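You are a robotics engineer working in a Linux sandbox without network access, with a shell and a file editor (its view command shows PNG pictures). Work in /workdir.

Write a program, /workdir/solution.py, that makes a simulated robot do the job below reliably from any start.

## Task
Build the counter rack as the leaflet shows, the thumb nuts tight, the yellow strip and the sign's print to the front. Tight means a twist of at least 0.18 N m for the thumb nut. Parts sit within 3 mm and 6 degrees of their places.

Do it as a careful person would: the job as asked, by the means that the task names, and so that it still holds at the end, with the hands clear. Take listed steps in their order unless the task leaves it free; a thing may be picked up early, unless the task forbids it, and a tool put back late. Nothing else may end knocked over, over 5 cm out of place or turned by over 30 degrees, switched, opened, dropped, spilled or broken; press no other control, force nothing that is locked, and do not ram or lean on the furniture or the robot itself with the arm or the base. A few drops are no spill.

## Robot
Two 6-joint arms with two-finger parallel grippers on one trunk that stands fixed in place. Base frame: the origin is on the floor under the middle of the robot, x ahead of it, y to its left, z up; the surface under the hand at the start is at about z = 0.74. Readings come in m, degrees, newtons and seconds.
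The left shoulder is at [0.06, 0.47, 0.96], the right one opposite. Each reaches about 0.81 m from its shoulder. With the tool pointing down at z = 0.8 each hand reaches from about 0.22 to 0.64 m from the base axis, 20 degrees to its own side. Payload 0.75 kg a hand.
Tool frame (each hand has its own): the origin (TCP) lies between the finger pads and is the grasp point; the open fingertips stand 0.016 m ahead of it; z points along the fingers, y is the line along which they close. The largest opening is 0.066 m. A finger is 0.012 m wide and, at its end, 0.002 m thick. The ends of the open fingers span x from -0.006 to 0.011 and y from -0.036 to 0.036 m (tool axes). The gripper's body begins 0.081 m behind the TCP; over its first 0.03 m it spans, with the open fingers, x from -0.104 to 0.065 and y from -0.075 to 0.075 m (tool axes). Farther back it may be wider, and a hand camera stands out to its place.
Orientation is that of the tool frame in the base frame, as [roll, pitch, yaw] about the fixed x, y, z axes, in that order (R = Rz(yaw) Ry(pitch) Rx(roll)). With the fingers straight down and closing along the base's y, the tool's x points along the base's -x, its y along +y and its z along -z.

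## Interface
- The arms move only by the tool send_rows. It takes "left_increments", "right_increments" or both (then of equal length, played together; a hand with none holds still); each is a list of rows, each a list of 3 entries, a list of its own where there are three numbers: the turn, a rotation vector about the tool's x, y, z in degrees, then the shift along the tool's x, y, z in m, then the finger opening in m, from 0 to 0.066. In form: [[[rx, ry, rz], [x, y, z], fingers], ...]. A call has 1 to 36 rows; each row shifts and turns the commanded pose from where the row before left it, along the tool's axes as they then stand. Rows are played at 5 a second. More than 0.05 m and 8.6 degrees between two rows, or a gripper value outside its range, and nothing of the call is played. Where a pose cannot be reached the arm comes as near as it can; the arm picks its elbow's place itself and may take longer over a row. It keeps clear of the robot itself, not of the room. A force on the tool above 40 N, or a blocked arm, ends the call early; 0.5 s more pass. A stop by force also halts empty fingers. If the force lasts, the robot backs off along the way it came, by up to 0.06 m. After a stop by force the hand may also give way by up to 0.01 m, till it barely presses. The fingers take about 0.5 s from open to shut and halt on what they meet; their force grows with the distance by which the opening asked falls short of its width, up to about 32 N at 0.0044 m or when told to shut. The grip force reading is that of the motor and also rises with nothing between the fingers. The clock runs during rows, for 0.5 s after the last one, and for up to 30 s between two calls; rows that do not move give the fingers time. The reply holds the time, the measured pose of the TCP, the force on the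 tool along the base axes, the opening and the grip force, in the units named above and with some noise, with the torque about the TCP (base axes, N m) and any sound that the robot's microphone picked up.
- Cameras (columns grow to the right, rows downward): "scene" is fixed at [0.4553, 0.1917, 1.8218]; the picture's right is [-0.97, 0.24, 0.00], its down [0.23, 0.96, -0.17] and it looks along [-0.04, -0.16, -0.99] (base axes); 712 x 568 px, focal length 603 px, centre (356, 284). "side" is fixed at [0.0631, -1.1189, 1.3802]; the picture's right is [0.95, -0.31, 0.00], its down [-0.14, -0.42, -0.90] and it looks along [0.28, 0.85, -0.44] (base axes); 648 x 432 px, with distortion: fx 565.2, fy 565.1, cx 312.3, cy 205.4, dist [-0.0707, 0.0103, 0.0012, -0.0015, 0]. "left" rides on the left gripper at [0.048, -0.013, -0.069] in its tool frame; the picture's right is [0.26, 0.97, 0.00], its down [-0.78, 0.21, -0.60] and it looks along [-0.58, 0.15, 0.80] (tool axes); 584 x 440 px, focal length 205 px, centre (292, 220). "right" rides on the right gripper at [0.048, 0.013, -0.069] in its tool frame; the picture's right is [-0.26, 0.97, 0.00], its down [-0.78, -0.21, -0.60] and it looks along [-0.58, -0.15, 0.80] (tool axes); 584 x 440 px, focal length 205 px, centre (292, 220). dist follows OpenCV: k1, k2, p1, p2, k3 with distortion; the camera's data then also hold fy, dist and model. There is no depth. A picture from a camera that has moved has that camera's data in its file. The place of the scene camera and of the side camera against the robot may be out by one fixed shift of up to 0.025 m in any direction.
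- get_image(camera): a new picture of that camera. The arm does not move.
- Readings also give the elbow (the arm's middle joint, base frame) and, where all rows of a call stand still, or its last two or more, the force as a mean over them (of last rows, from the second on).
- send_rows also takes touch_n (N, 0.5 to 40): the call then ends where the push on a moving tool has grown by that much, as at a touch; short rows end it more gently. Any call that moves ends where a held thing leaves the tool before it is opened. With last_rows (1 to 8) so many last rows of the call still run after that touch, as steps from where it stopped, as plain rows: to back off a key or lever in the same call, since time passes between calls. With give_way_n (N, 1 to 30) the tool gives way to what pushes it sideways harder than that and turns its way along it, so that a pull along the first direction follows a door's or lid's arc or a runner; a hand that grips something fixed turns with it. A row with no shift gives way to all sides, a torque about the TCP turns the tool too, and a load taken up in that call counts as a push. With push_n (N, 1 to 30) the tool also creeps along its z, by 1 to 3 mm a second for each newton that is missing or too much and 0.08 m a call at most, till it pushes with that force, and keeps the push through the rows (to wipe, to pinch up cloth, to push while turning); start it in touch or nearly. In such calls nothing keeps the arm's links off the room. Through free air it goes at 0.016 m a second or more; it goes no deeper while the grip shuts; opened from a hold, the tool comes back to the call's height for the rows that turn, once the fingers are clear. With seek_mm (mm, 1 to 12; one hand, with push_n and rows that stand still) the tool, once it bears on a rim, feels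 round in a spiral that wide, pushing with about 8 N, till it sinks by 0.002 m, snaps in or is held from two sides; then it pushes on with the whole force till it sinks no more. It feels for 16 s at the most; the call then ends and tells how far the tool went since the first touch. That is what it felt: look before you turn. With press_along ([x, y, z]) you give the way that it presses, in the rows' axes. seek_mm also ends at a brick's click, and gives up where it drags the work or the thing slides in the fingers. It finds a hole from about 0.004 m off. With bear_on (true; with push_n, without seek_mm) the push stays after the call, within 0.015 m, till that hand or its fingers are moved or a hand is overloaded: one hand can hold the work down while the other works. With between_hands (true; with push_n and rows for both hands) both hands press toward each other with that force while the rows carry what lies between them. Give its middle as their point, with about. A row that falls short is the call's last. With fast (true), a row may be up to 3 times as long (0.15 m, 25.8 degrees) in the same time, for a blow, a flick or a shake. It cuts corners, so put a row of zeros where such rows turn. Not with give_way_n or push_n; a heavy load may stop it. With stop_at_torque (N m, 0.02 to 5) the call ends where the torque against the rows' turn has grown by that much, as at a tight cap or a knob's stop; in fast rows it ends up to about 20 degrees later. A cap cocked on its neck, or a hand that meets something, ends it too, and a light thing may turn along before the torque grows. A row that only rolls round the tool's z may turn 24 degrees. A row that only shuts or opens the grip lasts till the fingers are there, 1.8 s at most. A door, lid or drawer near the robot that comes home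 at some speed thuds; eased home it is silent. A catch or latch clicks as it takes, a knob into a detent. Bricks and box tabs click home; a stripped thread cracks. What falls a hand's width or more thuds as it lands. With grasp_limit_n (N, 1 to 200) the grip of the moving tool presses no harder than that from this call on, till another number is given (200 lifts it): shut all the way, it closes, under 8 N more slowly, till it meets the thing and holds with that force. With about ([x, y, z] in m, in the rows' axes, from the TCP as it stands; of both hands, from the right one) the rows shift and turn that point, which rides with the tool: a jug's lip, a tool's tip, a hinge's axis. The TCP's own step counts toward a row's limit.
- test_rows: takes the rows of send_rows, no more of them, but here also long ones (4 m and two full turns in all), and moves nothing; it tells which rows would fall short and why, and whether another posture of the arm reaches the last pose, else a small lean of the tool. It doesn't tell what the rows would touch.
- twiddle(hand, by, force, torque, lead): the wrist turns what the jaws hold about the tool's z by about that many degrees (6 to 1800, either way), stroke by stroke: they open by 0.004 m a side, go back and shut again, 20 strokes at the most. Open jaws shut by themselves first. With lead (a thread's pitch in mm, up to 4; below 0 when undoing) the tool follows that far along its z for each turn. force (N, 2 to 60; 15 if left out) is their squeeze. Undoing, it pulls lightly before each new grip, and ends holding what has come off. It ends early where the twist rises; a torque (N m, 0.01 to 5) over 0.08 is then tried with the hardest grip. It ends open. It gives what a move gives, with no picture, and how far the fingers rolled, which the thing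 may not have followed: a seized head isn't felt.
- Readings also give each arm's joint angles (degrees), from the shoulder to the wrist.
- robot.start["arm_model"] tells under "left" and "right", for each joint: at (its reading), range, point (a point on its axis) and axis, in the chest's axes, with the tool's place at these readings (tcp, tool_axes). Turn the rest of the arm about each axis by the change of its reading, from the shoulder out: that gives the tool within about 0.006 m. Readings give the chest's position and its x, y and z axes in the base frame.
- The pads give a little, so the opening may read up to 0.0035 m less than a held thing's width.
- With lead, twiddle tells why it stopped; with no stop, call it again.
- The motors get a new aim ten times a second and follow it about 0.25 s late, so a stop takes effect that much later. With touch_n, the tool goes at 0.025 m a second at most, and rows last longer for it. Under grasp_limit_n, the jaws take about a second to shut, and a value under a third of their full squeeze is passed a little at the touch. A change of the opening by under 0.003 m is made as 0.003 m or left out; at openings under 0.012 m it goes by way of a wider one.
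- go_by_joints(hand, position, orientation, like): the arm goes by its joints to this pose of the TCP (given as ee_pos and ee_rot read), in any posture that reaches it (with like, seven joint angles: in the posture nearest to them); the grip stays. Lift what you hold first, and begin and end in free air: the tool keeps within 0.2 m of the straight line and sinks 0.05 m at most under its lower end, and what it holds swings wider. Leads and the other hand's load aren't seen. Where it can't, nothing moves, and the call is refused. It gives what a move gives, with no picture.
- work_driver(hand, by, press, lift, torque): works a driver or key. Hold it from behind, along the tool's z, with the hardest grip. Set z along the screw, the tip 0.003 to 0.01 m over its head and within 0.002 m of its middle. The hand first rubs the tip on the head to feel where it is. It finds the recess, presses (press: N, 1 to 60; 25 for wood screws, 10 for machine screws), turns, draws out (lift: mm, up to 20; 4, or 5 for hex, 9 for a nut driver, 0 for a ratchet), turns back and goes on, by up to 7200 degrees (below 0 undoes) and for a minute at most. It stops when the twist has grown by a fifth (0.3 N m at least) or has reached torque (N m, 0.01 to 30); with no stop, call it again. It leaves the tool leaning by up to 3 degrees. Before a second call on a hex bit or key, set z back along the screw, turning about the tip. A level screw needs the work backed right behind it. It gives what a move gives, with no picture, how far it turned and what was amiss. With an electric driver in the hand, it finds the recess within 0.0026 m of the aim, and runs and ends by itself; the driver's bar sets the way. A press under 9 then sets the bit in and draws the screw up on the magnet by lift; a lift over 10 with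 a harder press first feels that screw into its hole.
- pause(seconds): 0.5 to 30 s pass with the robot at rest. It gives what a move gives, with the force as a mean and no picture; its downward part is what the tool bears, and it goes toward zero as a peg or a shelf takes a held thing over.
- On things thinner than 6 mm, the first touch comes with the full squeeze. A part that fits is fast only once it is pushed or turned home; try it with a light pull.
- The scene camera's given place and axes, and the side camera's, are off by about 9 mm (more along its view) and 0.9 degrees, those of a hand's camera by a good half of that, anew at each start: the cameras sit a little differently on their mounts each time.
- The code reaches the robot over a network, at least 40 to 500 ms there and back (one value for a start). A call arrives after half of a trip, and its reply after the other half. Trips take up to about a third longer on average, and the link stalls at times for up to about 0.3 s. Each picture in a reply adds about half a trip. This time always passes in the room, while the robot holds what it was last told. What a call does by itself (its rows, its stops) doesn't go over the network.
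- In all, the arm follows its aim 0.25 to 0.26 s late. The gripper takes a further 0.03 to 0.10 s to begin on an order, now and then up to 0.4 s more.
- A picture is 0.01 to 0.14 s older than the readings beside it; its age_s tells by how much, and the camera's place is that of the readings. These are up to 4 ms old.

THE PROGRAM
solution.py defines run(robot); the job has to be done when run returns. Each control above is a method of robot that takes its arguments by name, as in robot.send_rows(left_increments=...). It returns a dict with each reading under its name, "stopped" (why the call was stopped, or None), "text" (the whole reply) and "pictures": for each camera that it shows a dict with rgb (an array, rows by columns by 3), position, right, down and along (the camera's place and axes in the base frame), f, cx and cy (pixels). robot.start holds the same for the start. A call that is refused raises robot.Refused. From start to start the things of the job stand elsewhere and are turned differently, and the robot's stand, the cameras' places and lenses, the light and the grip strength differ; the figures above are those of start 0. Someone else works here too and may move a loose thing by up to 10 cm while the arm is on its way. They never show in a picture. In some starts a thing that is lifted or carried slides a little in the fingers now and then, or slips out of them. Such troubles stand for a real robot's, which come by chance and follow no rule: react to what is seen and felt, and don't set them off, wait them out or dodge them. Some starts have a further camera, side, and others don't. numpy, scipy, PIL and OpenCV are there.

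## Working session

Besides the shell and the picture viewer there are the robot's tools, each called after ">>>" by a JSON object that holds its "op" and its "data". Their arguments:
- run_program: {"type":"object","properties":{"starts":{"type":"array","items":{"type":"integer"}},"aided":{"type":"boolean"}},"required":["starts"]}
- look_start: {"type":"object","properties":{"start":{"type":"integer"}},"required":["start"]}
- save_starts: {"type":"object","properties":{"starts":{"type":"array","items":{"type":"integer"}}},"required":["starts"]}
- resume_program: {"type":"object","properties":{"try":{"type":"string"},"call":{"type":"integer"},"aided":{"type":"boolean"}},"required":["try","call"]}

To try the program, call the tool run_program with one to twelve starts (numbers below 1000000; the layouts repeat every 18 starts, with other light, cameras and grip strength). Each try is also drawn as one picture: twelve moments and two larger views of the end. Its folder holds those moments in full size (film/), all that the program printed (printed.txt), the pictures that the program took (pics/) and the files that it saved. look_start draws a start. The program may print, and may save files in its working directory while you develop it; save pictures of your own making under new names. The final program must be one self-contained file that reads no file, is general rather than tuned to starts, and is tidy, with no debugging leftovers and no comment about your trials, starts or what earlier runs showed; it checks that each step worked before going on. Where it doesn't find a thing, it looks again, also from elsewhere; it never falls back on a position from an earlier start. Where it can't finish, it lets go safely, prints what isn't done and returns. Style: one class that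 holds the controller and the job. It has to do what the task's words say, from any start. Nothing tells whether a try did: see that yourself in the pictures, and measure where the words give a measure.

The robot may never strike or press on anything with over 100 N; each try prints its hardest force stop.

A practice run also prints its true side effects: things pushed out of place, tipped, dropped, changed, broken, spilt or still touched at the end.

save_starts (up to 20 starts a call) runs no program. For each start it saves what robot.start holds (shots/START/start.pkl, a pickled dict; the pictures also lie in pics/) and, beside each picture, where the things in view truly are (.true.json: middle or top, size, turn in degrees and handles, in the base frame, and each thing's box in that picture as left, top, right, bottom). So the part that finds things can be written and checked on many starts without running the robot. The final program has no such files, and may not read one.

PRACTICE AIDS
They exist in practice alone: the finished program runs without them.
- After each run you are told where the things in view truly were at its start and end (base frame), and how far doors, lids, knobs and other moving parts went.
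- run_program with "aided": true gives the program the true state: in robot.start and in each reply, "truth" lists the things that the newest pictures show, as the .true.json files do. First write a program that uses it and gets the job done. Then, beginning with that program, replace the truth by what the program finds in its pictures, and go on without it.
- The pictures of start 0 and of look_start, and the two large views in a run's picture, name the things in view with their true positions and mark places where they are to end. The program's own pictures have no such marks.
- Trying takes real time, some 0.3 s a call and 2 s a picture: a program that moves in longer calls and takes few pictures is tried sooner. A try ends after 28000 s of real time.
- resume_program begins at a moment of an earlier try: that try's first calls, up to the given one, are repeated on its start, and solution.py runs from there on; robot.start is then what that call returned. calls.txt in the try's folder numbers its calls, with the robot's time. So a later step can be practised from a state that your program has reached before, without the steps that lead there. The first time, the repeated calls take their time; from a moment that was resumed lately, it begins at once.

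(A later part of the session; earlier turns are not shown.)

```bash
cd /workdir/src; cat p8_job.py; cat p9_tail.py xa.py mk.sh
```

```text
    # ---------------------------------------------------------------- placing the base

    def socket_grips(self, hand, places):
        """The best grips on each socket of the base, with the tool's poses as far as it can follow the places."""
        for socket in SOCKETS:
            options = []
            for yaw, lean in grid(np.arange(0, 360, 30) * DEG, np.array([0, 12, -12, 24, -24, 36, -36, 48, -48]) * DEG):
                grip = gripping((*socket, SOCKET_GRIP), yaw, lean)
                tools = list(takewhile(lambda tool: reachable(hand, shift(z=0.025) @ tool, REACH - 0.005),
                                       (place @ grip for place in places)))
                if len(tools) > 1 and self.clearances(hand, tools[:1], SOCKET_OPENING, [OTHER[hand]]) > 3 * MM:
                    gaps = self.clearances(hand, tools, SOCKET_OPENING, [self.base, OTHER[hand]])
                    rolls = np.abs(np.diff([backward(hand, tool)[5] for tool in tools[:1] + tools]))
                    count = int(np.cumprod((gaps > 0.006) & (rolls < 1)).sum())
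                    merit = 30 * min(gaps[:max(count, 1)].min(), 0.02) - abs(lean)
                    options.append(SimpleNamespace(socket=socket, grip=grip, tools=tools[:count], merit=merit))
            yield from sorted(options, key=lambda option: -len(option.tools) - 4 * option.merit)[:8]

    def choose_sockets(self, places):
        """How many of the places the base can be taken through, and by which grips: with both hands, else with one."""
        grips, best = {hand: list(self.socket_grips(hand, places)) for hand in HANDS}, (1, 0, {})
        for left, right in product(*grips.values()):
            if left.socket[0] != right.socket[0] and min(len(left.tools), len(right.tools)) >= best[0]:
                apart = [a[1, 3] > b[1, 3] + 0.05 and distances(
                    np.vstack([apply(a, BODY_POINTS), forearm_points("left", a)]), arm_solids("right", b)).min() > 0.02
                    for a, b in zip(left.tools, right.tools)]
                merit = left.merit + right.merit + 0.3 * (left.socket[1] != right.socket[1])
                best = max(best, (int(np.cumprod(apart).sum()), merit, {"left": left, "right": right}),
                           key=lambda option: option[:2])
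        if best[0] < 2:
            best = max([best] + [(min(len(grip.tools), 8), grip.merit, {hand: grip})
                                 for hand in HANDS for grip in grips[hand]], key=lambda option: option[:2])
        return best[0], best[2]

    def slide_base(self, route):
        """Takes the base by its sockets as far along a route as one grip allows; tells whether it could.

        Two hands lift it a little, so that its feet don't catch on the table's edge.
        """
        places = [level(self.base.place, TABLE)] + [lying_at(state) for state in route]
        count, grips = self.choose_sockets(places)
        if count < 2:
            return False
        paths, lift = {}, shift(z=0.014 if len(grips) > 1 else 0)
        for k, (hand, choice) in enumerate(grips.items()):
            self.travel(hand, self.raised(hand, choice.tools[0], choice.tools[0][2, 3] + 0.06), SOCKET_OPENING,
                        other_stays=k > 0)
            if not self.sight([self.base], self.look(hand), 7, 3).seen:
                raise RuntimeError("the base isn't where it was")
            self.close_in(hand, pose((self.base.place @ choice.grip)[:3, 3], choice.tools[0][:3, :3]), 0.022)
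        self.send({hand: self.rows_still(hand, 2, 0) for hand in grips})
        if min(map(self.opening, grips)) < SOCKET_RADIUS:
            raise RuntimeError("the fingers don't hold the base")
        for hand, choice in grips.items():
            self.relax(hand)
            error = lift @ pose((self.tool(hand) - choice.tools[0])[:3, 3])
            paths[hand] = [self.arms[hand].goal] + [backward(hand, error @ tool) for tool in choice.tools[:count]]
        self.follow(paths, 0.05, rest=2)
        self.follow({hand: self.straight(hand, inverse(lift) @ self.planned(hand)) for hand in grips}, 0.02, rest=2)
        self.shift_parts(self.with_load(self.base), places[count - 1] @ inverse(self.base.place))
        for hand in grips:
            self.relax(hand)
        self.send({hand: self.rows_still(hand, 2, SOCKET_OPENING) for hand in grips})
        for hand in reversed(grips):
            self.rise(hand, 0.05)
            self.park(hand, other_stays=True)
        return True

    def place_base(self):
        """Slides and turns the base until it faces the robot with all its studs in reach."""
        for _ in range(6):
            self.examine(self.base)
            route = base_route(self.base.place, without(self.parts, self.with_load(self.base)), self.table_edge)
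            if not route or not self.slide_base(route):
                break
            self.survey()
        self.examine(self.base)
        if abs(wrap(heading(self.base.place[:3, 0]) - FACING)) > 20 * DEG:
            raise RuntimeError("the base doesn't come to face the front")
        for hand, socket in zip(STUD_HANDS, SOCKETS):
            self.stud_seat(hand, self.base.place @ shift(*socket, SEAT + POST_SHOULDER))

    # ---------------------------------------------------------------- fitting the parts

    def holder(self, kind):
        return next((hand for hand, arm in self.arms.items() if arm.held and arm.held.kind == kind), None)

    def mount(self, part, rack, local):
        """Takes a part to its seat on the rack, lets go of it and checks that it stands there."""
        style, hand = STYLES[part.kind], self.holder(part.kind)
        if hand is None:
            self.examine(part.carrier or part)
            if part is self.sign:
                self.examine(part)
            choice = self.choose_grip(HANDS, part, [rack[0].place @ local], style.entry + 0.012)
            if choice is None:
                raise RuntimeError("there is no grip for the %s" % part.kind)
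            self.pick(part, choice)
            hand = choice.hand
        arm = self.arms[hand]
        seat = self.stance(hand, rack[0].place @ local @ style.spins, inverse(arm.hold), style.opening,
                           style.entry + 0.006, [part])[1]
        if seat is None:
            raise RuntimeError("the %s can't be brought to its place as it is held" % part.kind)
        local = inverse(rack[0].place) @ seat
        self.post_watcher(hand, rack, seat)
        self.insert(hand, rack, local)
        self.let_go(hand)
        part.carrier = self.base
        self.check_seated(hand, part, rack, local)

    def check_seated(self, hand, part, rack, local):
        """Checks that a part which this hand has let go stands on its seat, and not where the hand left it."""
        if self.watched is None:
            self.watcher, self.watched = hand, self.find(rack, self.look(hand), 2, 0.5)
        view, seat = self.watch(rack), rack[0].place @ local
        seated, left = (locate(target(view, part.outline, guess, spread(guess, guess, 1, (2, 2, 0.5)),
                                      self.others(view.hand, [part]))) for guess in (seat, part.place))
        found = left if left.merit > 1.15 * seated.merit else seated
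        if found.share < 0.35:
            self.forget(part)
            raise RuntimeError("the %s isn't seen in its place" % part.kind)
        part.place = found.place
        _, above, tilt = self.miss(part, seat)
        if above > 5 * MM or tilt > 5 * DEG:
            raise RuntimeError("the %s doesn't stand straight in its place" % part.kind)
        part.place, part.fitted = seat, True

    def loose(self, kind):
        """The parts of a kind that aren't fitted yet: first one that is held, then from left to right."""
        return sorted((part for part in self.of_kind(kind) if not part.fitted),
                      key=lambda part: (all(arm.held is not part for arm in self.arms.values()),
                                        part.carrier is not self.base, -part.place[1, 3]))

    def fit_guard(self):
        self.mount(self.guard, [self.base], shift(0, PEGS[0][1], SEAT))

    def fit_post(self, socket):
        self.mount(self.loose("post")[0], [self.base], shift(*socket, SEAT))

    def fit_pan(self):
        posts = self.of_kind("post")
        studs = np.array([apply(inverse(self.base.place) @ post.place, (0, 0, POST_TOP)) for post in posts])
        self.mount(self.pan, [self.base] + posts, shift(*studs[:, :2].mean(0), SEAT + POST_SHOULDER))

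    def fit_sign(self):
        self.mount(self.sign, [self.pan] + self.of_kind("nut"), shift(0, SLOT_Y, PAN_FLOOR))

    # ---------------------------------------------------------------- the thumb nuts

    def stud_seat(self, hand, hole):
        """The pose of a nut that has just slipped onto the stud in a hole, tilted as little as the hand's reach demands."""
        foot = hole[:3, 3] + (POST_TOP - POST_SHOULDER - STYLES["nut"].entry) * UP
        for tilt in range(0, 10):
            seat = pointing(hand, foot, 0, tilt * DEG) @ turn(0, np.pi)
            if reachable(hand, shift(z=0.012) @ seat @ turn(2, np.pi) @ NUT_GRIP, REACH - 0.003):
                return seat
        raise RuntimeError("a stud is out of reach")

    def handy(self, hands, nut, place, rack=(), lean=0):
        """Whether one of these hands can take a nut at this place at this lean, even with the rack built."""
        style, gone, limit = STYLES["nut"], [nut] + self.loose("post") * (lean == 0), 0.8 if lean == 0 else 2.2
        self.reserved = list(rack)
        found = any(self.stance(hand, flat_side_up(place) @ ROUND, nut_grip(side * lean), style.opening, 0.045, gone,
                                limit)[1] is not None for hand in hands for side in {1, -1 if lean else 1})
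        self.reserved = []
        return found

    def move_nut(self, hands, nut, rack=()):
        """Stands a nut where it is handy for one of these hands, or else takes it a step towards that."""
        spots = [spot for spot in self.free_spots(nut, 0.045) if distances(spot[None], rack)[0] > 0.03]
        for takers, attitude, lean in ((hands, 0, 0), (HANDS, 0, 0), (HANDS, 90, 45), (HANDS, 180, 135)):
            seats = [place for spot in spots for place in resting_poses(spot, NUT_RADIUS, NUT_HEIGHT)
                     if abs(tilt_of(place) - attitude * DEG) < DEG and self.handy(takers, nut, place, rack, lean)]
            choice = self.choose_grip(HANDS, nut, seats, 0.012)
            if choice:
                self.pick(nut, choice)
                return self.set_down(choice.hand, choice.seat)
        raise RuntimeError("there is no grip for a nut")

    def sort_nuts(self):
        """Stands up the nuts that have fallen over, and takes those away that the rack would overshadow."""
        route = base_route(self.base.place, without(self.parts, [self.base] + self.of_kind("nut")), self.table_edge)
        rack = moved(lying_at(route[-1]) if route else self.base.place,
                     [box((0, 0, 0.08), (HALF_LENGTH + 0.01, HALF_DEPTH + 0.01, 0.08))])
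        if self.holder("nut"):
            self.put_aside(self.holder("nut"))
        if len(self.of_kind("nut")) < 4:
            raise RuntimeError("a nut isn't found")
        for nut in self.of_kind("nut"):
            for _ in range(5):
                self.examine_nut(nut)
                if tilt_of(nut.place) < 8 * DEG and self.handy(HANDS, nut, nut.place, rack):
                    break
                self.move_nut(HANDS, nut, rack)

    def fetch_nut(self, hand, seat):
        """Gets an upright nut into a hand from above; rights it or hands it on by way of a free spot if need be."""
        holder = self.holder("nut")
        if holder == hand and tilt_of(self.arms[hand].hold @ NUT_GRIP) < 8 * DEG:
            return None
        if holder:
            self.put_aside(holder)
        if not self.loose("nut"):
            raise RuntimeError("no nut is found")
        nut = min(self.loose("nut"), key=lambda part: norm(part.place[:3, 3] - SHOULDER[hand]))
        for _ in range(5):
            self.examine_nut(nut)
            choice = self.choose_grip([hand], nut, [seat], 0.01, [(0, NUT_GRIP)])
            if choice and tilt_of(nut.place) < 8 * DEG:
                return self.pick(nut, choice)
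            self.move_nut([hand], nut)
        raise RuntimeError("the nut doesn't come to stand upright")

    def put_aside(self, hand):
        """Sets the held part down on a free spot of the table."""
        arm = self.arms[hand]
        spots = self.free_spots(arm.held, 0.03 + norm(arm.held.points[:, :2]).max())
        seats = np.array([pose(spot) @ spin for spot in spots for spin in ROUND[::2]])
        seat = self.stance(hand, seats, inverse(arm.hold), STYLES[arm.held.kind].opening, 0.02, [arm.held])[1]
        if seat is None:
            raise RuntimeError("there is no room to put the %s down" % arm.held.kind)
        self.set_down(hand, seat)

    def regrip(self, hand, nut):
        """Lets go of the nut on its stud, rolls the wrist back, grips again and presses down lightly."""
        arm = self.arms[hand]
        arm.goal, arm.way = self.joints(hand), np.zeros(6)
        rows = self.rows_along({hand: [self.aim_for(hand, arm.goal)]})[hand] + self.rows_still(hand, 1)
        rows += self.rows_still(hand, 1, STYLES["nut"].opening)
        self.send({hand: rows + self.rows_roll(hand, -STROKE / 2 - arm.goal[5], 23.5 * DEG) + self.rows_still(hand, 1)})
        tool = forward(hand, np.r_[backward(hand, nut.place @ NUT_GRIP)[:5], -STROKE / 2])
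        self.settle(hand, tool, PINCH * UP, 1.8 * MM, 1.5 * DEG)
        rows = self.rows_still(hand, 2, 0) + self.rows_along({hand: [self.pressing_aim(hand, -4 * UP)]})[hand]
        self.send({hand: rows + self.rows_still(hand, 1)})
        self.check_grip(hand, nut)

    def twist(self, hand):
        return self.reading[hand + "_wrist_torque"] @ -self.tool(hand)[:3, 2]

    def draw_tight(self, hand):
        """Turns the gripped nut on in small steps; tells whether the twist has reached its due.

        Fingers that begin to slide show as a twist that rises no more, which will do if it is high enough.
        """
        twists = [0.0]
        for step in range(26):
            angle = (5 if twists[-1] > TIGHT else 8) * DEG
            self.send({hand: self.rows_roll(hand, angle, 4.1 * DEG) + self.rows_still(hand, 1)})
            twists.append(self.twist(hand))
            if np.mean(twists[-2:]) > TIGHT + 0.08 or (step > 8 and np.mean(twists[-6:]) > TIGHT):
                return True
            if step > 8 and max(twists[-3:]) < TIGHT / 2:
                break
        return False

    def tighten(self, hand, nut):
        """Runs the nut down its stud stroke by stroke and tightens it."""
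        floor = self.pan.place[2, 3] + PAN_FLOOR
        for _ in range(15):
            self.regrip(hand, nut)
            free = self.send({hand: self.rows_roll(hand, STROKE, 12 * DEG)}, stop_at_torque=0.1)
            nut.place = shift(z=-min(PITCH * STROKE / (2 * np.pi), nut.place[2, 3] - floor)) @ nut.place
            if not free:
                self.regrip(hand, nut)
                if self.draw_tight(hand):
                    return
        self.forget(nut)
        raise RuntimeError("the nut turns without drawing tight")

    def look_past(self, hand, top):
        """A view of a stud's top from above, with the held nut drawn back as far as that takes."""
        arm = self.arms[hand]
        for back in np.arange(0, 0.04, 0.003):
            tool = top @ inverse(arm.hold) @ shift(-back)
            tool = self.raised(hand, tool, tool[2, 3] + 0.058)
            if not hidden(top[None, :3, 3], apply(tool, LENS), moved(tool @ arm.hold, NUT_SOLIDS), 0.007)[0]:
                break
        self.travel(hand, tool)
        return self.look(hand)

    def dip(self, hand, top, depths):
        """Lowers the held nut onto a stud's top and beyond; gives the pose at which it comes to rest."""
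        arm = self.arms[hand]
        over = shift(z=0.005) @ top @ inverse(arm.hold)
        self.move(hand, over, 0.05)
        self.settle(hand, over, arm.hold[:3, 3], across=0.5 * MM)
        self.lower(hand, 0.005 + np.array(depths), 0.003)
        return self.tool(hand) @ arm.hold

    def sight_stud(self, view, socket, height=None):
        """Where the top of the stud in a hole of the pan is; its height may be known from touching it."""
        if not self.sight([self.pan], view, 3, 1).seen:
            raise RuntimeError("the top pan isn't where it was")
        x, y, z = apply(self.pan.place, (*socket, POST_TOP - POST_SHOULDER))
        return find_stud(view, np.array([x, y, height or z]))

    def slip_on(self, hand, socket, top):
        """Slips the held nut over a stud; gives where the stud's top is.

        A first touch with the nut's rim tells the level at which the nut would only lie on the stud.
        """
        arm, view = self.arms[hand], self.look_past(hand, top)
        self.check_hold(hand, view)
        top = pose(self.sight_stud(view, socket), top[:3, :3])
        rim = 0.007 * arm.hold[1, :3]
        height = apply(self.dip(hand, top @ pose(rim), (0.005, 0.009)), -rim)[2]
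        if abs(height - top[2, 3]) > 0.005:
            raise RuntimeError("the nut doesn't meet the stud")
        for aside in SEARCH:
            self.move(hand, shift(z=0.008) @ self.tool(hand), 0.05)
            top[:3, 3] = self.sight_stud(self.look_past(hand, top), socket, height)
            if 2.2 * MM < height - self.dip(hand, shift(*aside) @ top, [0.007])[2, 3] < 6 * MM:
                return top
        raise RuntimeError("the nut doesn't slip onto the stud")

    def start_nut(self, hand, socket, seat):
        """Puts a nut on a stud and leaves the open fingers round it."""
        arm, entry = self.arms[hand], shift(z=STYLES["nut"].entry)
        self.fetch_nut(hand, seat)
        nut = arm.held
        seat = self.stance(hand, seat @ ROUND, inverse(arm.hold), STYLES["nut"].opening, 0.008, [nut])[1]
        if seat is None:
            raise RuntimeError("the nut can't be brought to its stud as it is held")
        self.make_room(hand, seat[:3, 3])
        seat = inverse(entry) @ self.slip_on(hand, socket, entry @ seat)
        self.let_go(hand, 0)
        nut.place, nut.carrier = shift(*(NUT_HEAD * (UP - seat[:3, 2]))) @ seat, self.base
        self.move(hand, nut.place @ NUT_GRIP, 0.03)
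        view = self.look(hand)
        if not any(self.find([nut], view, 1.5, 0, guess).seen for guess in (level(seat), seat)):
            self.forget(nut)
            raise RuntimeError("the nut doesn't stay on the stud")
        return nut

    def fit_nut(self, hand, socket):
        """Puts a nut on a stud, unless one sits there from before, and screws it down."""
        seat = self.stud_seat(hand, self.pan.place @ shift(*socket))
        nut = next((part for part in self.loose("nut") if part is not self.arms[hand].held
                    and norm((part.place - seat)[:2, 3]) < 0.008 and part.place[2, 3] > self.pan.place[2, 3]), None)
        if nut is None:
            nut = self.start_nut(hand, socket, seat)
        else:
            seat = self.stance(hand, seat @ ROUND, NUT_GRIP, STYLES["nut"].opening, 0.008, [nut])[1]
            if seat is None:
                raise RuntimeError("the nut can't be turned on its stud")
            nut.place = pose(nut.place[:3, 3], seat[:3, :3])
            self.reach_for(hand, nut, NUT_GRIP)
            nut.carrier = self.base
        self.tighten(hand, nut)
        self.relax(hand)
        self.set_grip(hand, STYLES["nut"].opening)
        self.rise(hand, 0.05)
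        nut.place, nut.fitted = self.pan.place @ shift(*socket, PAN_FLOOR), True

    # ---------------------------------------------------------------- the job

    def recover(self):
        """Draws both hands up from whatever they are at, and looks at the table anew."""
        for hand, arm in self.arms.items():
            self.relax(hand)
            if arm.held is None and self.tool(hand)[2, 3] < 0.95:
                self.set_grip(hand, min(OPEN, self.opening(hand) + 0.012))
            if self.tool(hand)[2, 3] < 1:
                self.rise(hand, 0.05)
        if self.scene_fix is not None:
            self.survey()

    def attempt(self, name, step):
        """Does a step, with a fresh look at the table after each fault; tells whether it worked."""
        for tries in range(5):
            try:
                if tries:
                    self.recover()
                step()
                return True
            except (RuntimeError, self.robot.Refused) as fault:
                print("%s: %s" % (name, fault))
        return False

    def steps(self):
        return ([("finding the parts", self.get_bearings), ("sorting the nuts", self.sort_nuts),
                 ("the base", self.place_base), ("the guard", self.fit_guard)]
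                + [("post %d" % (k + 1), partial(self.fit_post, socket)) for k, socket in enumerate(SOCKETS)]
                + [("the top pan", self.fit_pan)]
                + [("nut %d" % (k + 1), partial(self.fit_nut, *stud)) for k, stud in enumerate(zip(STUD_HANDS, SOCKETS))]
                + [("the sign", self.fit_sign)])

    def withdraw(self):
        for hand, arm in self.arms.items():
            if arm.held:
                self.put_aside(hand)
            self.park(hand)

    def build(self):
        undone = list(dropwhile(lambda step: self.attempt(*step), self.steps()))
        self.attempt("clearing the hands", self.withdraw)
        print("Not done: " + ", ".join(name for name, _ in undone) if undone else "The rack is built.")


def run(robot):
    RackBuilder(robot).build()
def experiment(s): s.build()
#!/bin/bash
# mk.sh experiment.py : builds a development solution.py
cd /workdir/src; cat p[0-8]*_*.py hook.py $1 > ../solution.py; python3 -m py_compile ../solution.py && echo built
```

```bash
cd /workdir/src; sed -n 283,304p p5_control.py; cat p0_head.py; cat hook.py; grep -n "^def " p1_geom.py p2_vision.py p3b_survey.py
```

```text
    # ---------------------------------------------------------------- seeing

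    def picture(self, camera):
        return self.robot.get_image(camera=camera)["pictures"][camera]

    def look(self, hand, doubt=(1.5, 0.3)):
        """A view from a hand's camera, with the camera and the tool at their true poses within a doubt."""
        arm, picture = self.arms[hand], self.picture(hand)
        if arm.rated_mount is None:
            arm.mount = arm.rated_mount = inverse(self.read_pose(hand)) @ camera_pose(picture)
        joints = backward(hand, camera_pose(picture) @ inverse(arm.rated_mount))
        tool = forward(hand, joints + arm.offset)
        view = make_view(picture, tool @ arm.mount)
        view.hand, view.joints, view.tool, view.opening, view.doubt = hand, joints, tool, self.opening(hand), doubt
        mask_fingers(view, tool, view.opening)
        return view

    def vantage(self, hand, points, span, yaw=0, lean=0, ignore=(), aside=0, around=()):
        """A clear pose from which the hand's camera sees all the points, with what is around them in its picture.

        It comes as near as it can to this distance, heading (from the shoulder's side) and lean, in degrees.
"""Builds the counter rack: guard, posts, top pan, thumb nuts and sign, in the leaflet's order.

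Poses are 4x4 matrices, lengths metres and angles radians. A part's own frame has x along its
length, y towards its rear and z up, with the origin in the middle of its underside.
"""
from functools import partial
from itertools import dropwhile, product, takewhile
from types import SimpleNamespace

import cv2
import numpy as np
from numpy.linalg import inv as inverse
from scipy.optimize import least_squares
from scipy.spatial.transform import Rotation

MM = 1e-3
DEG = np.pi / 180
UP = np.array([0.0, 0.0, 1.0])
TABLE = 0.74

# The arms.
HANDS = ("left", "right")
OTHER = {"left": "right", "right": "left"}
SIDE = {"left": 1, "right": -1}
SHOULDER = {hand: np.array([0.06, 0.47 * SIDE[hand], 0.96]) for hand in HANDS}
UPPER_ARM = np.array([0.05955, 0.0, 0.3])
FOREARM = 0.3
HAND_LENGTH = 0.1997
REACH = 0.592
JOINT_LOW = np.array([-170, -100, 13, -168, 10, -168]) * DEG
JOINT_HIGH = np.array([170, 68, 165, 168, 120, 168]) * DEG
STIFFNESS = np.array([43.0, 106.0, 140.0, 10.0, 37.0, 10.0])
OPEN = 0.066
LENS = np.array([0.048, 0.0, -0.069])
PINCH = np.array([0.003, 0.0, 0.008])

# Colour contrasts, as weights on the logarithms of red, green and blue.
BRIGHT = np.array([1.0, 1.0, 1.0]) / 3
BLUE = np.array([-1.0, 0.0, 1.0])
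RED = np.array([1.0, -1.0, 0.0])
YELLOW = np.array([0.0, 1.0, -1.0])
ANY = np.zeros(3)
# By how many pixels all edges of an outline may seem to lie inside or outside it.
EDGE_BIAS = 0.3


import pickle, time, os, traceback
np.set_printoptions(precision=4, suppress=True, linewidth=170)
NAMES={'rack base':'base','top pan':'pan','rack post':'post','thumb nut':'nut','wire guard':'guard','price sign':'sign','post board':'post board','sign board':'sign board'}
def tw(M): t=to_twist(M); return np.r_[t[:3]*1e3,t[3:]/DEG].round(1)
class Spy:
    def __init__(s,robot): s.r=robot; s.start=robot.start; s.Refused=robot.Refused; s.n=0; s.calls=[]; s.truth=robot.start.get('truth'); s.t=0
    def __getattr__(s,name):
        def call(**kw):
            s.n+=1
            try: r=getattr(s.r,name)(**kw)
            except s.Refused as e:
                s.log('REFUSED',name,e); raise
            if r.get('truth'): s.truth=r['truth']
            s.t=r.get('t',s.t)
            s.calls.append((s.n,name,kw,{k:v for k,v in r.items() if k not in('pictures',)}))
            if r.get('stopped'): s.log('STOP',name,r['stopped'][:150])
            ex=[k for k in r if not k.startswith(('left_','right_','chest')) and k not in('t','stopped','text','pictures','truth','taken') and 'allow' not in k and not k.startswith('stop')]
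            if ex: s.log('EXTRA',name,str({k:r[k] for k in ex})[:300])
            return r
        return call
    def log(s,*a):
        with open('log.txt','a') as f: print('[%d]'%s.n,*a,file=f)
DEV=[None]; _locate=locate; _joined=joined
def joined(parts):
    o=_joined(parts)
    if len(parts)>1: o.__name__=parts[0].kind.replace(' ','')+'+'
    return o
def locate(*T):
    f=_locate(*T); s=DEV[0]; t=T[0]; name=t.outline.__name__.replace('_outline','')
    if not s.quiet:
        s.log('  fit',[x.view.__dict__.get('hand') for x in T],name,f.count,round(f.share,2),'strain',round(f.strain,1),tw(inverse(t.place)@f.place),'sd',(norm(f.doubt[:3])*1e3).round(1))
        for x in T: s.draw(x.view,[(x.outline,x.place@from_twist(x.basis@f.state))],name,x.solids)
    return f
_find_stud=find_stud
def find_stud(view,near):
    p=_find_stud(view,near); s=DEV[0]; s.log('  stud',((p-near)*1e3).round(1)); u=project(view,p).astype(int)
    im=cv2.resize(view.rgb[max(0,u[1]-30):u[1]+30,max(0,u[0]-30):u[0]+30,::-1],None,fx=5,fy=5,interpolation=cv2.INTER_CUBIC)
    for q in project(view,ring(p,2.4*MM,ANY,8)[:,:3]): cv2.circle(im,tuple(((q-np.maximum(u-30,0)+.5)*5).astype(int)),1,(0,255,0),-1)
    cv2.imwrite('s%03d.jpg'%view.n,im); return p
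def quietly(name):
    def call(s,*a):
        q,s.quiet=s.quiet,True
        try: return getattr(RackBuilder,name)(s,*a)
        finally: s.quiet=q
    return call
class Dev(RackBuilder):
    def __init__(s,robot):
        super().__init__(Spy(robot)); s.views=[]; s.quiet=False; s.log=s.robot.log; DEV[0]=s
    calibrate=quietly('calibrate'); spot_flats=quietly('spot_flats')
    def look(s,hand,*a):
        v=super().look(hand,*a)
        s.views.append(dict(n=s.robot.n,hand=hand,camera=v.camera,tool=v.tool,joints=v.joints,opening=v.opening,focal=v.focal,centre=v.centre,doubt=v.doubt,
            parts=[(p.kind,p.place.copy()) for p in s.parts],hold={h:(a.held.kind,a.hold.copy()) if a.held else None for h,a in s.arms.items()},tools={h:s.tool(h) for h in HANDS},truth=s.robot.truth))
        v.n=s.robot.n
        return v
    def settle(s,hand,goal,point=PINCH,*a,**kw):
        n=s.robot.n; e0=apply(s.tool(hand),point)-apply(goal,point); ok=super().settle(hand,goal,point,*a,**kw)
        s.log('settle',hand,ok,s.robot.n-n,(e0*1e3).round(1),'->',((apply(s.tool(hand),point)-apply(goal,point))*1e3).round(1),tw(s.tool(hand)@inverse(goal))[3:]); return ok
    def survey(s):
        try: super().survey()
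        finally: s.log('SURVEY edge',s.table_edge,'leaflet',s.leaflet.place[:2,3],[(p.kind,s.err(p)) for p in s.parts if p.kind in FLAT or p.kind=='nut'])
    def err(s,p):
        c=apply(p.place,(p.points.min(0)+p.points.max(0))/2); T=s.true(p.kind,c)
        if not T: return c.round(3).tolist()
        return ((c-T[0][0])*1e3).round().astype(int).tolist()+([round(wrap(heading(p.place[:3,0])-T[0][1]*DEG)/DEG)] if p.kind not in('nut','post') else [])
    def examine_nut(s,nut):
        if nut.examined: return
        try: quietly('examine_nut')(s,nut)
        finally: s.log('nut examined',nut.examined,s.err(nut),'tilt',round(tilt_of(nut.place)/DEG),s.true('nut',nut.place[:3,3]))
    def pick(s,part,c):
        t=part.place@c.take@c.grip; u=c.seat@c.grip
        s.log('PICK',part.kind,c.hand,'cost %.1f'%c.cost,'lean',round(180-tilt_of(t)/DEG),round(180-tilt_of(u)/DEG),(backward(c.hand,t)/DEG).round(),(backward(c.hand,u)/DEG).round(),'to',c.seat[:3,3])
        super().pick(part,c); s.log('  held',tw(s.arms[c.hand].hold@c.grip),'open',s.opening(c.hand),s.true(part.kind,part.place[:3,3]))
    def post_watcher(s,hand,rack,seat):
        super().post_watcher(hand,rack,seat); t=s.tool(OTHER[hand]); s.log('WATCHER',s.watched is not None,apply(t,LENS)-seat[:3,3],round(180-tilt_of(t)/DEG))
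    def miss(s,part,seat):
        m=super().miss(part,seat); s.log('miss',part.kind,tw(inverse(seat)@part.place),'TRUE',s.true_rel(part)); return m
    def true_rel(s,part):
        ref='pan' if part.kind in('nut','sign') else 'base'; B=s.true(ref); T=s.true(part.kind,part.place[:3,3])
        if not(B and T): return None
        M=shift(*B[0][0][:2],TABLE)@turn(2,B[0][1]*DEG)
        return (apply(inverse(M),T[0][0])*1e3).round(1),'tilt',T[0][2],'yaw',round(wrap((T[0][1]-B[0][1])*DEG)/DEG),T[0][3]
    def slide_base(s,route):
        r=super().slide_base(route); s.log('SLID',s.err(s.base),len(route),r,s.base.place[:2,3],round(heading(s.base.place[:3,0])/DEG)); return r
    def choose_sockets(s,places):
        c,P=super().choose_sockets(places); s.log('PINS',c,len(places),[(p.socket,round(180-tilt_of(p.tools[0])/DEG),round(float(p.merit),2)) for p in P.values()]); return c,P
    def regrip(s,hand,nut):
        s.log('  regrip z',(s.tool(hand)[:3,3]-nut.place[:3,3]).round(4),'F',s.reading[hand+'_wrist_force'],'T',s.reading[hand+'_wrist_torque'][2]); super().regrip(hand,nut)
    def dip(s,hand,top,depths):
        r=super().dip(hand,top,depths); s.robot.truth and s.picture(hand)
        s.log('DIP top',(top[:3,3]*1e3).round(1),'rest',((r-top)[:3,3]*1e3).round(1),'F',s.reading[hand+'_wrist_force'],s.true_rel(s.arms[hand].held)); return r
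    def lower(s,hand,depths,slack):
        z=s.tool(hand)[2,3]; n=s.robot.n; super().lower(hand,depths,slack); s.log('LOWER',s.robot.n-n,'of',len(depths),round((z-s.tool(hand)[2,3])*1e3,1),'F',s.reading[hand+'_wrist_force'])
    def twist(s,hand):
        t=super().twist(hand); s.log('  twist %.2f'%t,round(s.read_joints(hand)[5]/DEG,1)); return t
    def attempt(s,name,step):
        if s.only and name not in s.only: return True
        s.log('=====',name,'t',s.robot.t,'cpu',round(time.process_time()))
        def wrapped():
            try: step()
            except Exception as e: s.log('FAULT',e,[f.name for f in traceback.extract_tb(e.__traceback__)][1:]); raise
        ok=super().attempt(name,wrapped); s.checkpoint(name.replace(' ','')); s.dump(); return ok
    def recover(s):
        s.faults+=1
        if s.faults>s.max_faults: raise KeyboardInterrupt
        super().recover()
    only=None; faults=0; max_faults=5
    def draw(s,view,items,name,solids=()):
        im=cv2.resize((255*(view.rgb[...,::-1]/255.)**.7).astype(np.uint8),None,fx=2,fy=2,interpolation=cv2.INTER_CUBIC)
        for outline,place in items:
            _,px,_=edges_in(view,outline,place,solids)
            for u in px[in_sight(view,px)]: cv2.circle(im,tuple((((u+.5)*2-.5)*16).round().astype(int)),14,(0,255,0),-1,cv2.LINE_AA,4)
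        cv2.imwrite('v%03d_%s.jpg'%(getattr(view,'n',0),name.replace(' ','')),im,[1,80])
    def true(s,kind,near=None):
        T=[t for t in s.robot.truth or [] if NAMES.get(t['name'])==kind]
        if near is not None: T=sorted(T,key=lambda t:norm(np.array(t['centre'][:2])-near[:2]))[:1]
        return [(t['centre'],t.get('yaw'),t.get('tilt'),t.get('foot_top_z')) for t in T]
    def state(s,hand,note=''):
        r=s.reading; s.log(note,hand,'tcp',s.tool(hand)[:3,3],'F',r.get(hand+'_mean force',r[hand+'_wrist_force']),'T',r[hand+'_wrist_torque'],'open',r[hand+'_opening'],r[hand+'_gripper_force'],'lag',((s.arms[hand].aim-s.read_joints(hand))/DEG).round(1))
    def checkpoint(s,name):
        st={k:v for k,v in s.__dict__.items() if k not in('robot','reading','views','log','only','faults','max_faults')}
        parts=s.parts+[a.held for a in s.arms.values() if a.held]
        for p in parts: p.outline=None
        pickle.dump(st,open('ck_%s.pkl'%name,'wb'))
        for p in parts: p.outline=KINDS[p.kind][0]
        s.log('CHECKPOINT',name)
    def restore(s,path):
        s.__dict__.update(pickle.load(open(path,'rb')))
        for p in s.parts:
            q=make_part(p.kind,p.place); p.outline,p.solids,p.points=q.outline,q.solids,q.points
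    def dump(s):
        pickle.dump(s.views,open('views.pkl','wb')); pickle.dump(s.robot.calls,open('calls.pkl','wb'))
def run(robot):
    d=Dev(robot); t=time.time()
    try: experiment(d)
    except (Exception,KeyboardInterrupt):
        print(traceback.format_exc()[-600:])
    finally: d.dump(); print('real',round(time.time()-t),'cpu',round(time.process_time()),'calls',d.robot.n)
p1_geom.py:2:def pose(position=(0, 0, 0), rotation=None):
p1_geom.py:10:def shift(x=0.0, y=0.0, z=0.0):
p1_geom.py:14:def turn(axis, angle):
p1_geom.py:23:def from_twist(twist):
p1_geom.py:27:def to_twist(matrix):
p1_geom.py:31:def apply(matrix, points):
p1_geom.py:35:def norm(vectors):
p1_geom.py:39:def unit(vectors):
p1_geom.py:43:def wrap(angle, period=2 * np.pi):
p1_geom.py:47:def heading(vector):
p1_geom.py:51:def angle_between(a, b):
p1_geom.py:55:def level(matrix, height=None):
p1_geom.py:61:def blend(a, b, share):
p1_geom.py:65:def forearm(hand, q):
p1_geom.py:70:def forward(hand, q):
p1_geom.py:76:def to_wrist(hand, tool):
p1_geom.py:81:def backward(hand, tool):
p1_geom.py:94:def reachable(hand, tool, reach=REACH):
p1_geom.py:99:def jacobian(hand, q, point):
p1_geom.py:109:def lag(q, way):
p1_geom.py:117:def pointing(hand, position, yaw, tilt=0.0):
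p2_vision.py:5:def line(start, end, inward, contrast, spacing=4 * MM):
p2_vision.py:12:def ring(centre, radius, contrast, count=24):
p2_vision.py:18:def rectangle(centre, half_x, half_y, contrast, spacing=5 * MM):
p2_vision.py:24:def rod(start, end, radius, eye, contrast, spacing=4 * MM):
p2_vision.py:37:def facing(samples, eye):
p2_vision.py:42:def placed(matrix, samples):
p2_vision.py:48:def box(centre, half):
p2_vision.py:52:def drum(x, y, low, high, radius):
p2_vision.py:57:def moved(matrix, solids):
p2_vision.py:61:def hidden(points, eye, solids, margin=-0.4 * MM):
p2_vision.py:80:def camera_pose(picture):
p2_vision.py:85:def make_view(picture, camera):
p2_vision.py:93:def project(view, points):
p2_vision.py:98:def rays(view, pixels):
p2_vision.py:104:def on_plane(view, pixels, height):
p2_vision.py:109:def sample(image, pixels):
p2_vision.py:114:def in_sight(view, pixels):
p2_vision.py:121:def edges_in(view, outline, place, solids=()):
p2_vision.py:135:def response(change, contrast):
p2_vision.py:139:def find_edges(view, pixels, normals, contrasts, width):
p2_vision.py:154:def adjoint(place, frame):
p2_vision.py:161:def spread(place, frame, shifts, turns):
p2_vision.py:166:def combined(*bases):
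p2_vision.py:172:def slope(view, scale):
p2_vision.py:181:def target(view, outline, place, basis, solids=()):
p2_vision.py:186:def seek(targets, scales=(4, 3, 2, 1.5, 1), tries=1000):
p2_vision.py:212:def match_edges(item, state, width):
p2_vision.py:239:def fit(targets, start, widths=(4, 3, 2, 2, 1.5, 1.5)):
p2_vision.py:259:def locate(*targets):
p3b_survey.py:7:def make_plan(view, height):
p3b_survey.py:21:def patches(mask, least):
p3b_survey.py:28:def within_table(plan, margin):
p3b_survey.py:34:def best_rectangle(plan, contrast, step, half, taken):
p3b_survey.py:56:def footprint(place, half):
p3b_survey.py:60:def footprints(parts):
p3b_survey.py:71:def red_spots(view):
p3b_survey.py:79:def disc_points(radius, spacing):
p3b_survey.py:85:def find_stud(view, near):
p3b_survey.py:111:def table_edge(plan):
p3b_survey.py:117:def table_spots(plan):
p3b_survey.py:123:def leaflet_place(plan, edge):
p3b_survey.py:134:def reachable_spot(spot):
p3b_survey.py:143:def lying_at(state):
p3b_survey.py:147:def laid_out(states, points):
p3b_survey.py:153:def crowding(states, solids):
p3b_survey.py:161:def base_route(place, others, edge):
```

```bash
cd /workdir/src; sed -n '/^def spread/,$p' p2_vision.py | head -150; cat ../tmp/t41.py; sed -n '/^def leaflet_place/,/^def /p' p3b_survey.py
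```

```text
def spread(place, frame, shifts, turns):
    """Uncertainty of a pose (mm and degrees, in the axes of a frame) as twists in the pose's own frame."""
    return adjoint(place, frame) * np.r_[np.broadcast_to(shifts, 3) * MM, np.broadcast_to(turns, 3) * DEG]


def combined(*bases):
    """Independent uncertainties as one, in six columns."""
    axes, sizes, _ = np.linalg.svd(np.hstack(bases), full_matrices=False)
    return axes * sizes


def slope(view, scale):
    if scale not in view.slopes:
        smooth = cv2.GaussianBlur(view.tone, (0, 0), scale)
        change = np.stack([cv2.Sobel(smooth, -1, 1, 0), cv2.Sobel(smooth, -1, 0, 1)], 2) * (0.3 * scale)
        change[~view.free] = change[[0, -1]] = change[:, [0, -1]] = 0
        view.slopes[scale] = change
    return view.slopes[scale]


def target(view, outline, place, basis, solids=()):
    """An outline to be looked for in a view; the basis turns the unknowns of a fit into a twist of its pose."""
    return SimpleNamespace(view=view, outline=outline, place=place, basis=basis, solids=solids)


def seek(targets, scales=(4, 3, 2, 1.5, 1), tries=1000):
    """Coarse alignment of outlines: a random search that narrows in on the strongest edges."""
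    rng = np.random.default_rng(0)
    size = targets[0].basis.shape[1]
    best, middle, cover = np.zeros(size), np.zeros(size), np.eye(size)
    for scale in scales:
        draws = rng.multivariate_normal(middle, cover, tries)
        draws[0] = best
        score = -0.25 * (draws ** 2).sum(1)
        for item in targets:
            view, twists = item.view, draws @ item.basis.T
            rotations = Rotation.from_rotvec(twists[:, 3:]).as_matrix().transpose(0, 2, 1)
            guess = item.place @ from_twist(twists[0])
            samples, pixels, normals = edges_in(view, item.outline, guess, item.solids)
            near = np.flatnonzero((np.abs(pixels - view.centre) < view.centre + 20).all(1))
            near = near[::1 + len(near) // 300]
            points = apply(inverse(guess), samples[near, :3]) @ rotations + twists[:, None, :3]
            cells = np.clip(project(view, apply(item.place, points)) + 0.5, 0, np.array(view.free.shape[::-1]) - 1)
            change = slope(view, scale)[cells[..., 1].astype(int), cells[..., 0].astype(int)]
            across = np.einsum("knac,na->knc", change, normals[near])
            score += np.tanh(response(across, samples[near, 9:]) / 0.2).sum(1)
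        elite = draws[np.argsort(-score)[:tries // 40]]
        best, middle, cover = elite[0], elite.mean(0), 1.5 * np.cov(elite.T) + 1e-3 * np.eye(size)
    return best


def match_edges(item, state, width):
    """Matches an outline with the edges near it.

    Gives its pose, what the edges tell about a twist of that pose (an information matrix and a pull),
    how many samples are visible and how many of them have found their edge.
    """
    view, place = item.view, item.place @ from_twist(item.basis @ state)
    match = SimpleNamespace(place=place, information=np.zeros((6, 6)), pull=np.zeros(6), visible=0, count=0)
    samples, pixels, normals = edges_in(view, item.outline, place, item.solids)
    seen = in_sight(view, pixels)
    if seen.any():
        samples, pixels, normals = samples[seen], pixels[seen], normals[seen]
        offsets, strength = find_edges(view, pixels, normals, samples[:, 9:], width)
        local = apply(inverse(place), samples[:, :3])
        rates = np.array([((project(view, apply(place @ from_twist(step), local)) - pixels) * normals).sum(1)
                          for step in np.eye(6) * 1e-6]).T / 1e-6
        grain = np.hypot(0.32, 0.25 * MM * view.focal / norm(samples[:, :3] - view.camera[:3, 3]))
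        noise = np.maximum(grain, width / 4)
        length = np.minimum(norm(project(view, samples[:, :3] + 2 * MM * samples[:, 3:6]) - pixels) / 1.5, 1)
        weight = length * np.clip(strength / 0.06, 0, 1) ** 2 / (noise * (1 + (offsets / noise) ** 2)) ** 2
        swell = rates.T @ weight / (weight.sum() + 1 / EDGE_BIAS ** 2)
        match.information = rates.T @ (rates * weight[:, None]) - np.outer(swell, rates.T @ weight)
        match.pull = rates.T @ (weight * offsets) - swell * (weight @ offsets)
        match.visible, match.count = len(samples), int(((np.abs(offsets) < 2.2 * grain) & (strength > 0.025)).sum())
    return match


def fit(targets, start, widths=(4, 3, 2, 2, 1.5, 1.5)):
    """Fine alignment of outlines with the edges in their views.

    The pose, the information and the doubt that remains are those of the first outline.
    """
    state = start.copy()
    for width in widths:
        matches = [match_edges(item, state, width) for item in targets]
        sureness, pull = np.eye(len(state)), -state
        for item, match in zip(targets, matches):
            sureness += item.basis.T @ match.information @ item.basis
            pull += item.basis.T @ match.pull
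        state += np.linalg.solve(sureness, pull)
    first, (sizes, axes) = targets[0], np.linalg.eigh(sureness)
    count, visible = sum(match.count for match in matches), max(sum(match.visible for match in matches), 1)
    return SimpleNamespace(place=first.place @ from_twist(first.basis @ state), information=matches[0].information,
                           doubt=first.basis @ axes * 2 / np.sqrt(np.maximum(sizes, 1) + 3), state=state,
                           strain=norm(state), count=count, share=count / visible, merit=count ** 2 / visible)


def locate(*targets):
    """The better of a fit from the expected poses and one from a coarse search round them."""
    starts = np.zeros(targets[0].basis.shape[1]), seek(targets)
    return max((fit(targets, start) for start in starts), key=lambda found: found.count - found.strain ** 2)

import sys,glob
exec(open('/workdir/src/lib.py').read())
exec(''.join(open(f).read() for f in sorted(glob.glob('/workdir/src/p[5-8]*_*.py'))))
import re
def episodes(run):
    out=[]; L=open(f'/workdir/runs/{run}/log.txt').read().split('\n'); held=None; cur=None
    V=load_views(run)
    for i,v in enumerate(V):
        h=[h for h in HANDS if v.hold[h]]
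        k=(h[0],v.hold[h[0]][0]) if h else None
        if k!=held and k and k[1]!='nut': cur=dict(run=run,hand=k[0],kind=k[1],views=[],before=V[i-1]); out.append(cur)
        if k and k[1]!='nut': cur['views'].append(v)
        held=k
    return out
NUTS=1;OWN=(1,.5,1);WAT=.4
class Off(RackBuilder):
    def __init__(s): s.reserved=[]; s.watched=None
    def tool(s,hand): return s.v.tools[hand]
    def look(s,hand,doubt=(1.5,.3)):
        v=s.q.pop(0); assert v.hand==hand; w=SimpleNamespace(**v.__dict__); w.doubt=doubt; s.v=v; s.seen.append(w); return w
def truth(v,kind,near=None):
    T=[t for t in v.truth or [] if NAMES.get(t['name'])==kind]
    if near is not None: T=sorted(T,key=lambda t:norm(np.array(t['centre'][:2])-near[:2]))
    return T[0] if T else None
def replay(ep,watch=True,limit=6):
    s=Off(); hand,kind,V=ep['hand'],ep['kind'],ep['views']; s.seen=[]; s.q=list(V); res=[]
    s.parts=[make_part(k,p.copy()) for k,p in V[0].parts]; s.base,s.pan=s.parts[:2]
    H=V[0].hold[hand][1]; part=min(s.of_kind(kind),key=lambda p:norm(p.place[:3,3]-(V[0].tool@H)[:3,3]))
    for p in s.parts:
        if p is not part and p.kind in('guard','post','pan','nut') and norm(apply(inverse(s.base.place),p.place[:3,3])[:2]/[.12,.08])<1.4 and p.place[2,3]>.752: p.carrier=s.base; p.fitted=True
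    if kind=='guard':
        t=Off(); v=t.v=ep['before']; t.parts=[make_part(k,p.copy()) for k,p in v.parts]; t.arms={h:SimpleNamespace(held=None,hold=None) for h in HANDS}
        B,t.guard,t.sign=[t.of_kind(k)[0] for k in('sign board','guard','sign')]; t.pan=t.parts[1]; t.sign.carrier=B
        if kind=='guard': t.guard.carrier=B
        p=t.of_kind(kind)[0]; t.pinpoint(p,v); g=(0,0,GUARD_BAR if kind=='guard' else .066); H2=H@inverse(part.place)@p.place; H=shift(y=apply(H,g)[1]-apply(H2,g)[1])@H2
    if kind!='post':
        g=min((g for c,g in STYLES[kind].grips),key=lambda g:norm(to_twist(H@g)*[1,1,1,.1,.1,.1])); pinch=g@pose(PINCH)
        H=pose(PINCH)@from_twist(to_twist(pose(-PINCH)@H@pinch)*[1,0,1,kind=='guard',1,0])@inverse(pinch)
    s.arms={h:SimpleNamespace(held=None,hold=None) for h in HANDS}; arm=s.arms[hand]; arm.held,arm.hold,arm.grasp,arm.looseness=part,H,H,1
    s.check_hold(hand,s.look(hand)); first=tw(inverse(H)@arm.hold)
    rack=[s.base]+s.of_kind('post') if kind=='pan' else [s.pan]+s.of_kind('nut')*NUTS if kind=='sign' else [s.base]
    while s.q and len(res)<limit:
        if s.q[0].hand!=hand:
            s.watcher=s.q[0].hand; s.watched=s.find(rack,s.look(s.watcher,(5,1.2)),4,1.5); s.rack_doubt=4; continue
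        if len(s.q)<2 or s.q[1].hand==hand or s.watched is None: break
        if not watch: w=s.watched; s.watched=None
        try: s.measure(hand,rack)
        except RuntimeError as e: res.append((s.v.n,str(e))); break
        if not watch: s.watched=w; s.v=s.q.pop(0)
        v=s.v; B=truth(v,rack[0].kind); T=truth(v,kind,part.place[:3,3])
        if not(B and T): continue
        yaw=np.clip(heading(rack[0].place[:3,0]),(B['yaw']-.5)*DEG,(B['yaw']+.5)*DEG); M=shift(*B['centre'][:2],B['foot_top_z'][0])@turn(2,yaw)
        rel=inverse(rack[0].place)@part.place; c=apply(rel,(part.points.min(0)+part.points.max(0))/2)
        res.append((v.n,((c-apply(inverse(M),T['centre']))*1e3).round(1),tw(rel)[3:].round(1),T['tilt'],round(wrap((T['yaw']-B['yaw'])*DEG)/DEG),round(T['foot_top_z'][0]-B['foot_top_z'][0],3),tw(inverse(H)@arm.grasp).any()))
    return first,res,s
if __name__=='__main__':
    kinds=sys.argv[1].split(','); watch=int(sys.argv[2]); verbose=int(sys.argv[3]); E=[]
    for code in sys.argv[4:]: exec(code)
    for run in sorted(os.path.basename(f) for f in glob.glob('/workdir/runs/029_start*')):
        for ep in episodes(run):
            if ep['kind'] in kinds:
                first,res,s=replay(ep,watch,4)
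                if verbose: print(run,ep['kind'],'first',first)
                for r in res:
                    if verbose: print('   ',*r)
                    if len(r)>2: E.append(np.r_[r[1],norm(r[2][:2])-r[3]])
    E=np.array(E); print(kinds,len(E),'mean',E.mean(0).round(2),'rms',np.sqrt((E**2).mean(0)).round(2),'max',abs(E).max(0).round(1))
def leaflet_place(plan, edge):
    """The middle of the leaflet's foot, which is the near side of the largest white patch at the back of the table."""
    white = plan.seen & (plan.tone @ BLUE > 0.15) & (plan.tone @ BRIGHT > 0) & (np.abs(plan.spots[..., 1]) < 0.45)
    white = cv2.dilate((white & (plan.spots[..., 0] > edge + 0.35)).astype(np.uint8), np.ones((3, 3), np.uint8))
    spots = plan.spots[max(patches(white, 5), key=np.sum, default=white > 0)]
    if len(spots) * CELL ** 2 < 0.004:
        raise RuntimeError("the leaflet isn't found")
    foot = spots[spots[:, 0] < np.quantile(spots[:, 0], 0.02) + 0.03]
    return shift(foot[:, 0].min(), (foot[:, 1].min() + foot[:, 1].max()) / 2, TABLE) @ turn(2, -np.pi / 2)


def reachable_spot(spot):
```

```bash
cd /workdir/runs; ls -d 033*; grep -v "  fit\|settle" 033_start46/log.txt | sed -n '/the top pan/,$p' | cut -c1-230 | head -40; grep -v "  fit\|settle" 033_start21/log.txt | sed -n '/the top pan/,/nut 1/p' | cut -c1-230 | head -30
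```

```text
033_start19
033_start20
033_start21
033_start26
033_start27
033_start29
033_start35
033_start36
033_start40
033_start42
033_start43
033_start46
[431] ===== the top pan t 867.2 cpu 98
[433] PICK pan left cost 0.5 lean 1 0 [ -9.  21. 129.   2.  30.  75.] [-57.  32.  74.  -0.  74.  33.] to [0.4088 0.0542 0.8817]
[441]   held [-1.2  2.5  3.1  8.4 -0.5 -0.1] open 0.0041 [([0.453, 0.424, 0.788], -86.0, 9, [0.764, 0.812])]
[443] WATCHER True [-0.0145 -0.258   0.0597] 72
[446] FAULT the rack isn't where it was ['fit_pan', 'mount', 'insert', 'measure', 'watch']
[448] STOP send_rows stopped in row 5 (left hand): the held thing left the tool; the commanded pose is now the measured one
[467] SURVEY edge 0.336 leaflet [0.752 0.1  ] [('base', [3, 10, 0, 0]), ('pan', [-36, -1, 91, 13]), ('post board', [0.543, -0.194, 0.752]), ('sign board', [0.63, 0.396, 0.757]), ('nut', [8, 9, 0]), ('nut', [7, 10, 0]), ('nut', [6,
[480] SURVEY edge 0.336 leaflet [0.752 0.1  ] [('base', [3, 10, 0, 0]), ('pan', [-36, -1, 91, 13]), ('post board', [0.543, -0.194, 0.752]), ('sign board', [0.63, 0.397, 0.757]), ('nut', [8, 9, 0]), ('nut', [7, 10, 0]), ('nut', [6,
[493] SURVEY edge 0.336 leaflet [0.752 0.1  ] [('base', [3, 10, 0, 0]), ('pan', [-36, -1, 91, 13]), ('post board', [0.543, -0.193, 0.752]), ('sign board', [0.63, 0.396, 0.757]), ('nut', [8, 9, 0]), ('nut', [7, 10, 0]), ('nut', [6,
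[493] CHECKPOINT thetoppan
[493] ===== clearing the hands t 1068.9 cpu 161
[493] CHECKPOINT clearingthehands
[242] ===== the top pan t 545.8 cpu 60
[244] PICK pan left cost 0.5 lean 0 1 [ -19.   38.   94.   -0.   48. -113.] [-61.  39.  61.  -0.  80.  29.] to [0.3956 0.0125 0.8817]
[253]   held [-2.7  1.7  1.3  8.4  0.2 -0.3] open 0.004 [([0.4, 0.319, 0.789], 94.0, 9, [0.766, 0.812])]
[255] WATCHER True [ 0.0466 -0.1524  0.1935] 40
[263] miss pan [-0.8 -0.  16.9 -0.1  0.2  0.1] TRUE (array([  0.,   1., 169.]), 'tilt', 1, 'yaw', 0, [0.896, 0.922])
[267] LOWER 4 of 4 19.0 F [1.7, -4.7, 2.2]
[269] miss pan [-1.1  0.1  3.   3.5 -0.5  0.3] TRUE (array([  0.,   0., 155.]), 'tilt', 3, 'yaw', 0, [0.88, 0.911])
[277] miss pan [ 0.   0.3 16.   0.   0.2  0. ] TRUE (array([  1.,   1., 167.]), 'tilt', 1, 'yaw', 0, [0.895, 0.92])
[281] LOWER 4 of 4 18.4 F [1.7, -2.7, 3.1]
[283] miss pan [-0.2  0.1  6.4  6.3 -0.4  0.3] TRUE (array([  1.,   0., 159.]), 'tilt', 7, 'yaw', 0, [0.879, 0.919])
[290] miss pan [ 0.8 -0.3 19.5  0.   0.1 -0.1] TRUE (array([  4.,   0., 171.]), 'tilt', 0, 'yaw', 0, [0.899, 0.923])
[294] LOWER 4 of 4 15.7 F [0.8, -1.8, 2.5]
[296] miss pan [ 3.8  0.6 19.3 10.8 -2.3 -0. ] TRUE (array([  4.,  -1., 171.]), 'tilt', 11, 'yaw', -1, [0.879, 0.942])
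[303] miss pan [ 1.4 -0.2 17.4  0.2 -0.  -0.2] TRUE (array([  0.,   0., 169.]), 'tilt', 0, 'yaw', 0, [0.897, 0.921])
[308] miss pan [ 0.4 -0.2 17.4 -0.1 -0.1 -0. ] TRUE (array([ -1.,   0., 169.]), 'tilt', 0, 'yaw', 0, [0.898, 0.921])
[312] LOWER 4 of 4 18.3 F [-2.3, 4.4, 1.2]
[314] miss pan [-3.   0.6 -1.1  1.2  0.5  0.3] TRUE (array([ -1.,   1., 153.]), 'tilt', 1, 'yaw', 0, [0.881, 0.905])
[318] miss pan [-2.8 -0.2 -0.6  0.6  0.2  0.3] TRUE (array([ -1.,   0., 152.]), 'tilt', 0, 'yaw', 0, [0.881, 0.903])
[318] CHECKPOINT thetoppan
[318] ===== nut 1 t 688.9 cpu 80
```

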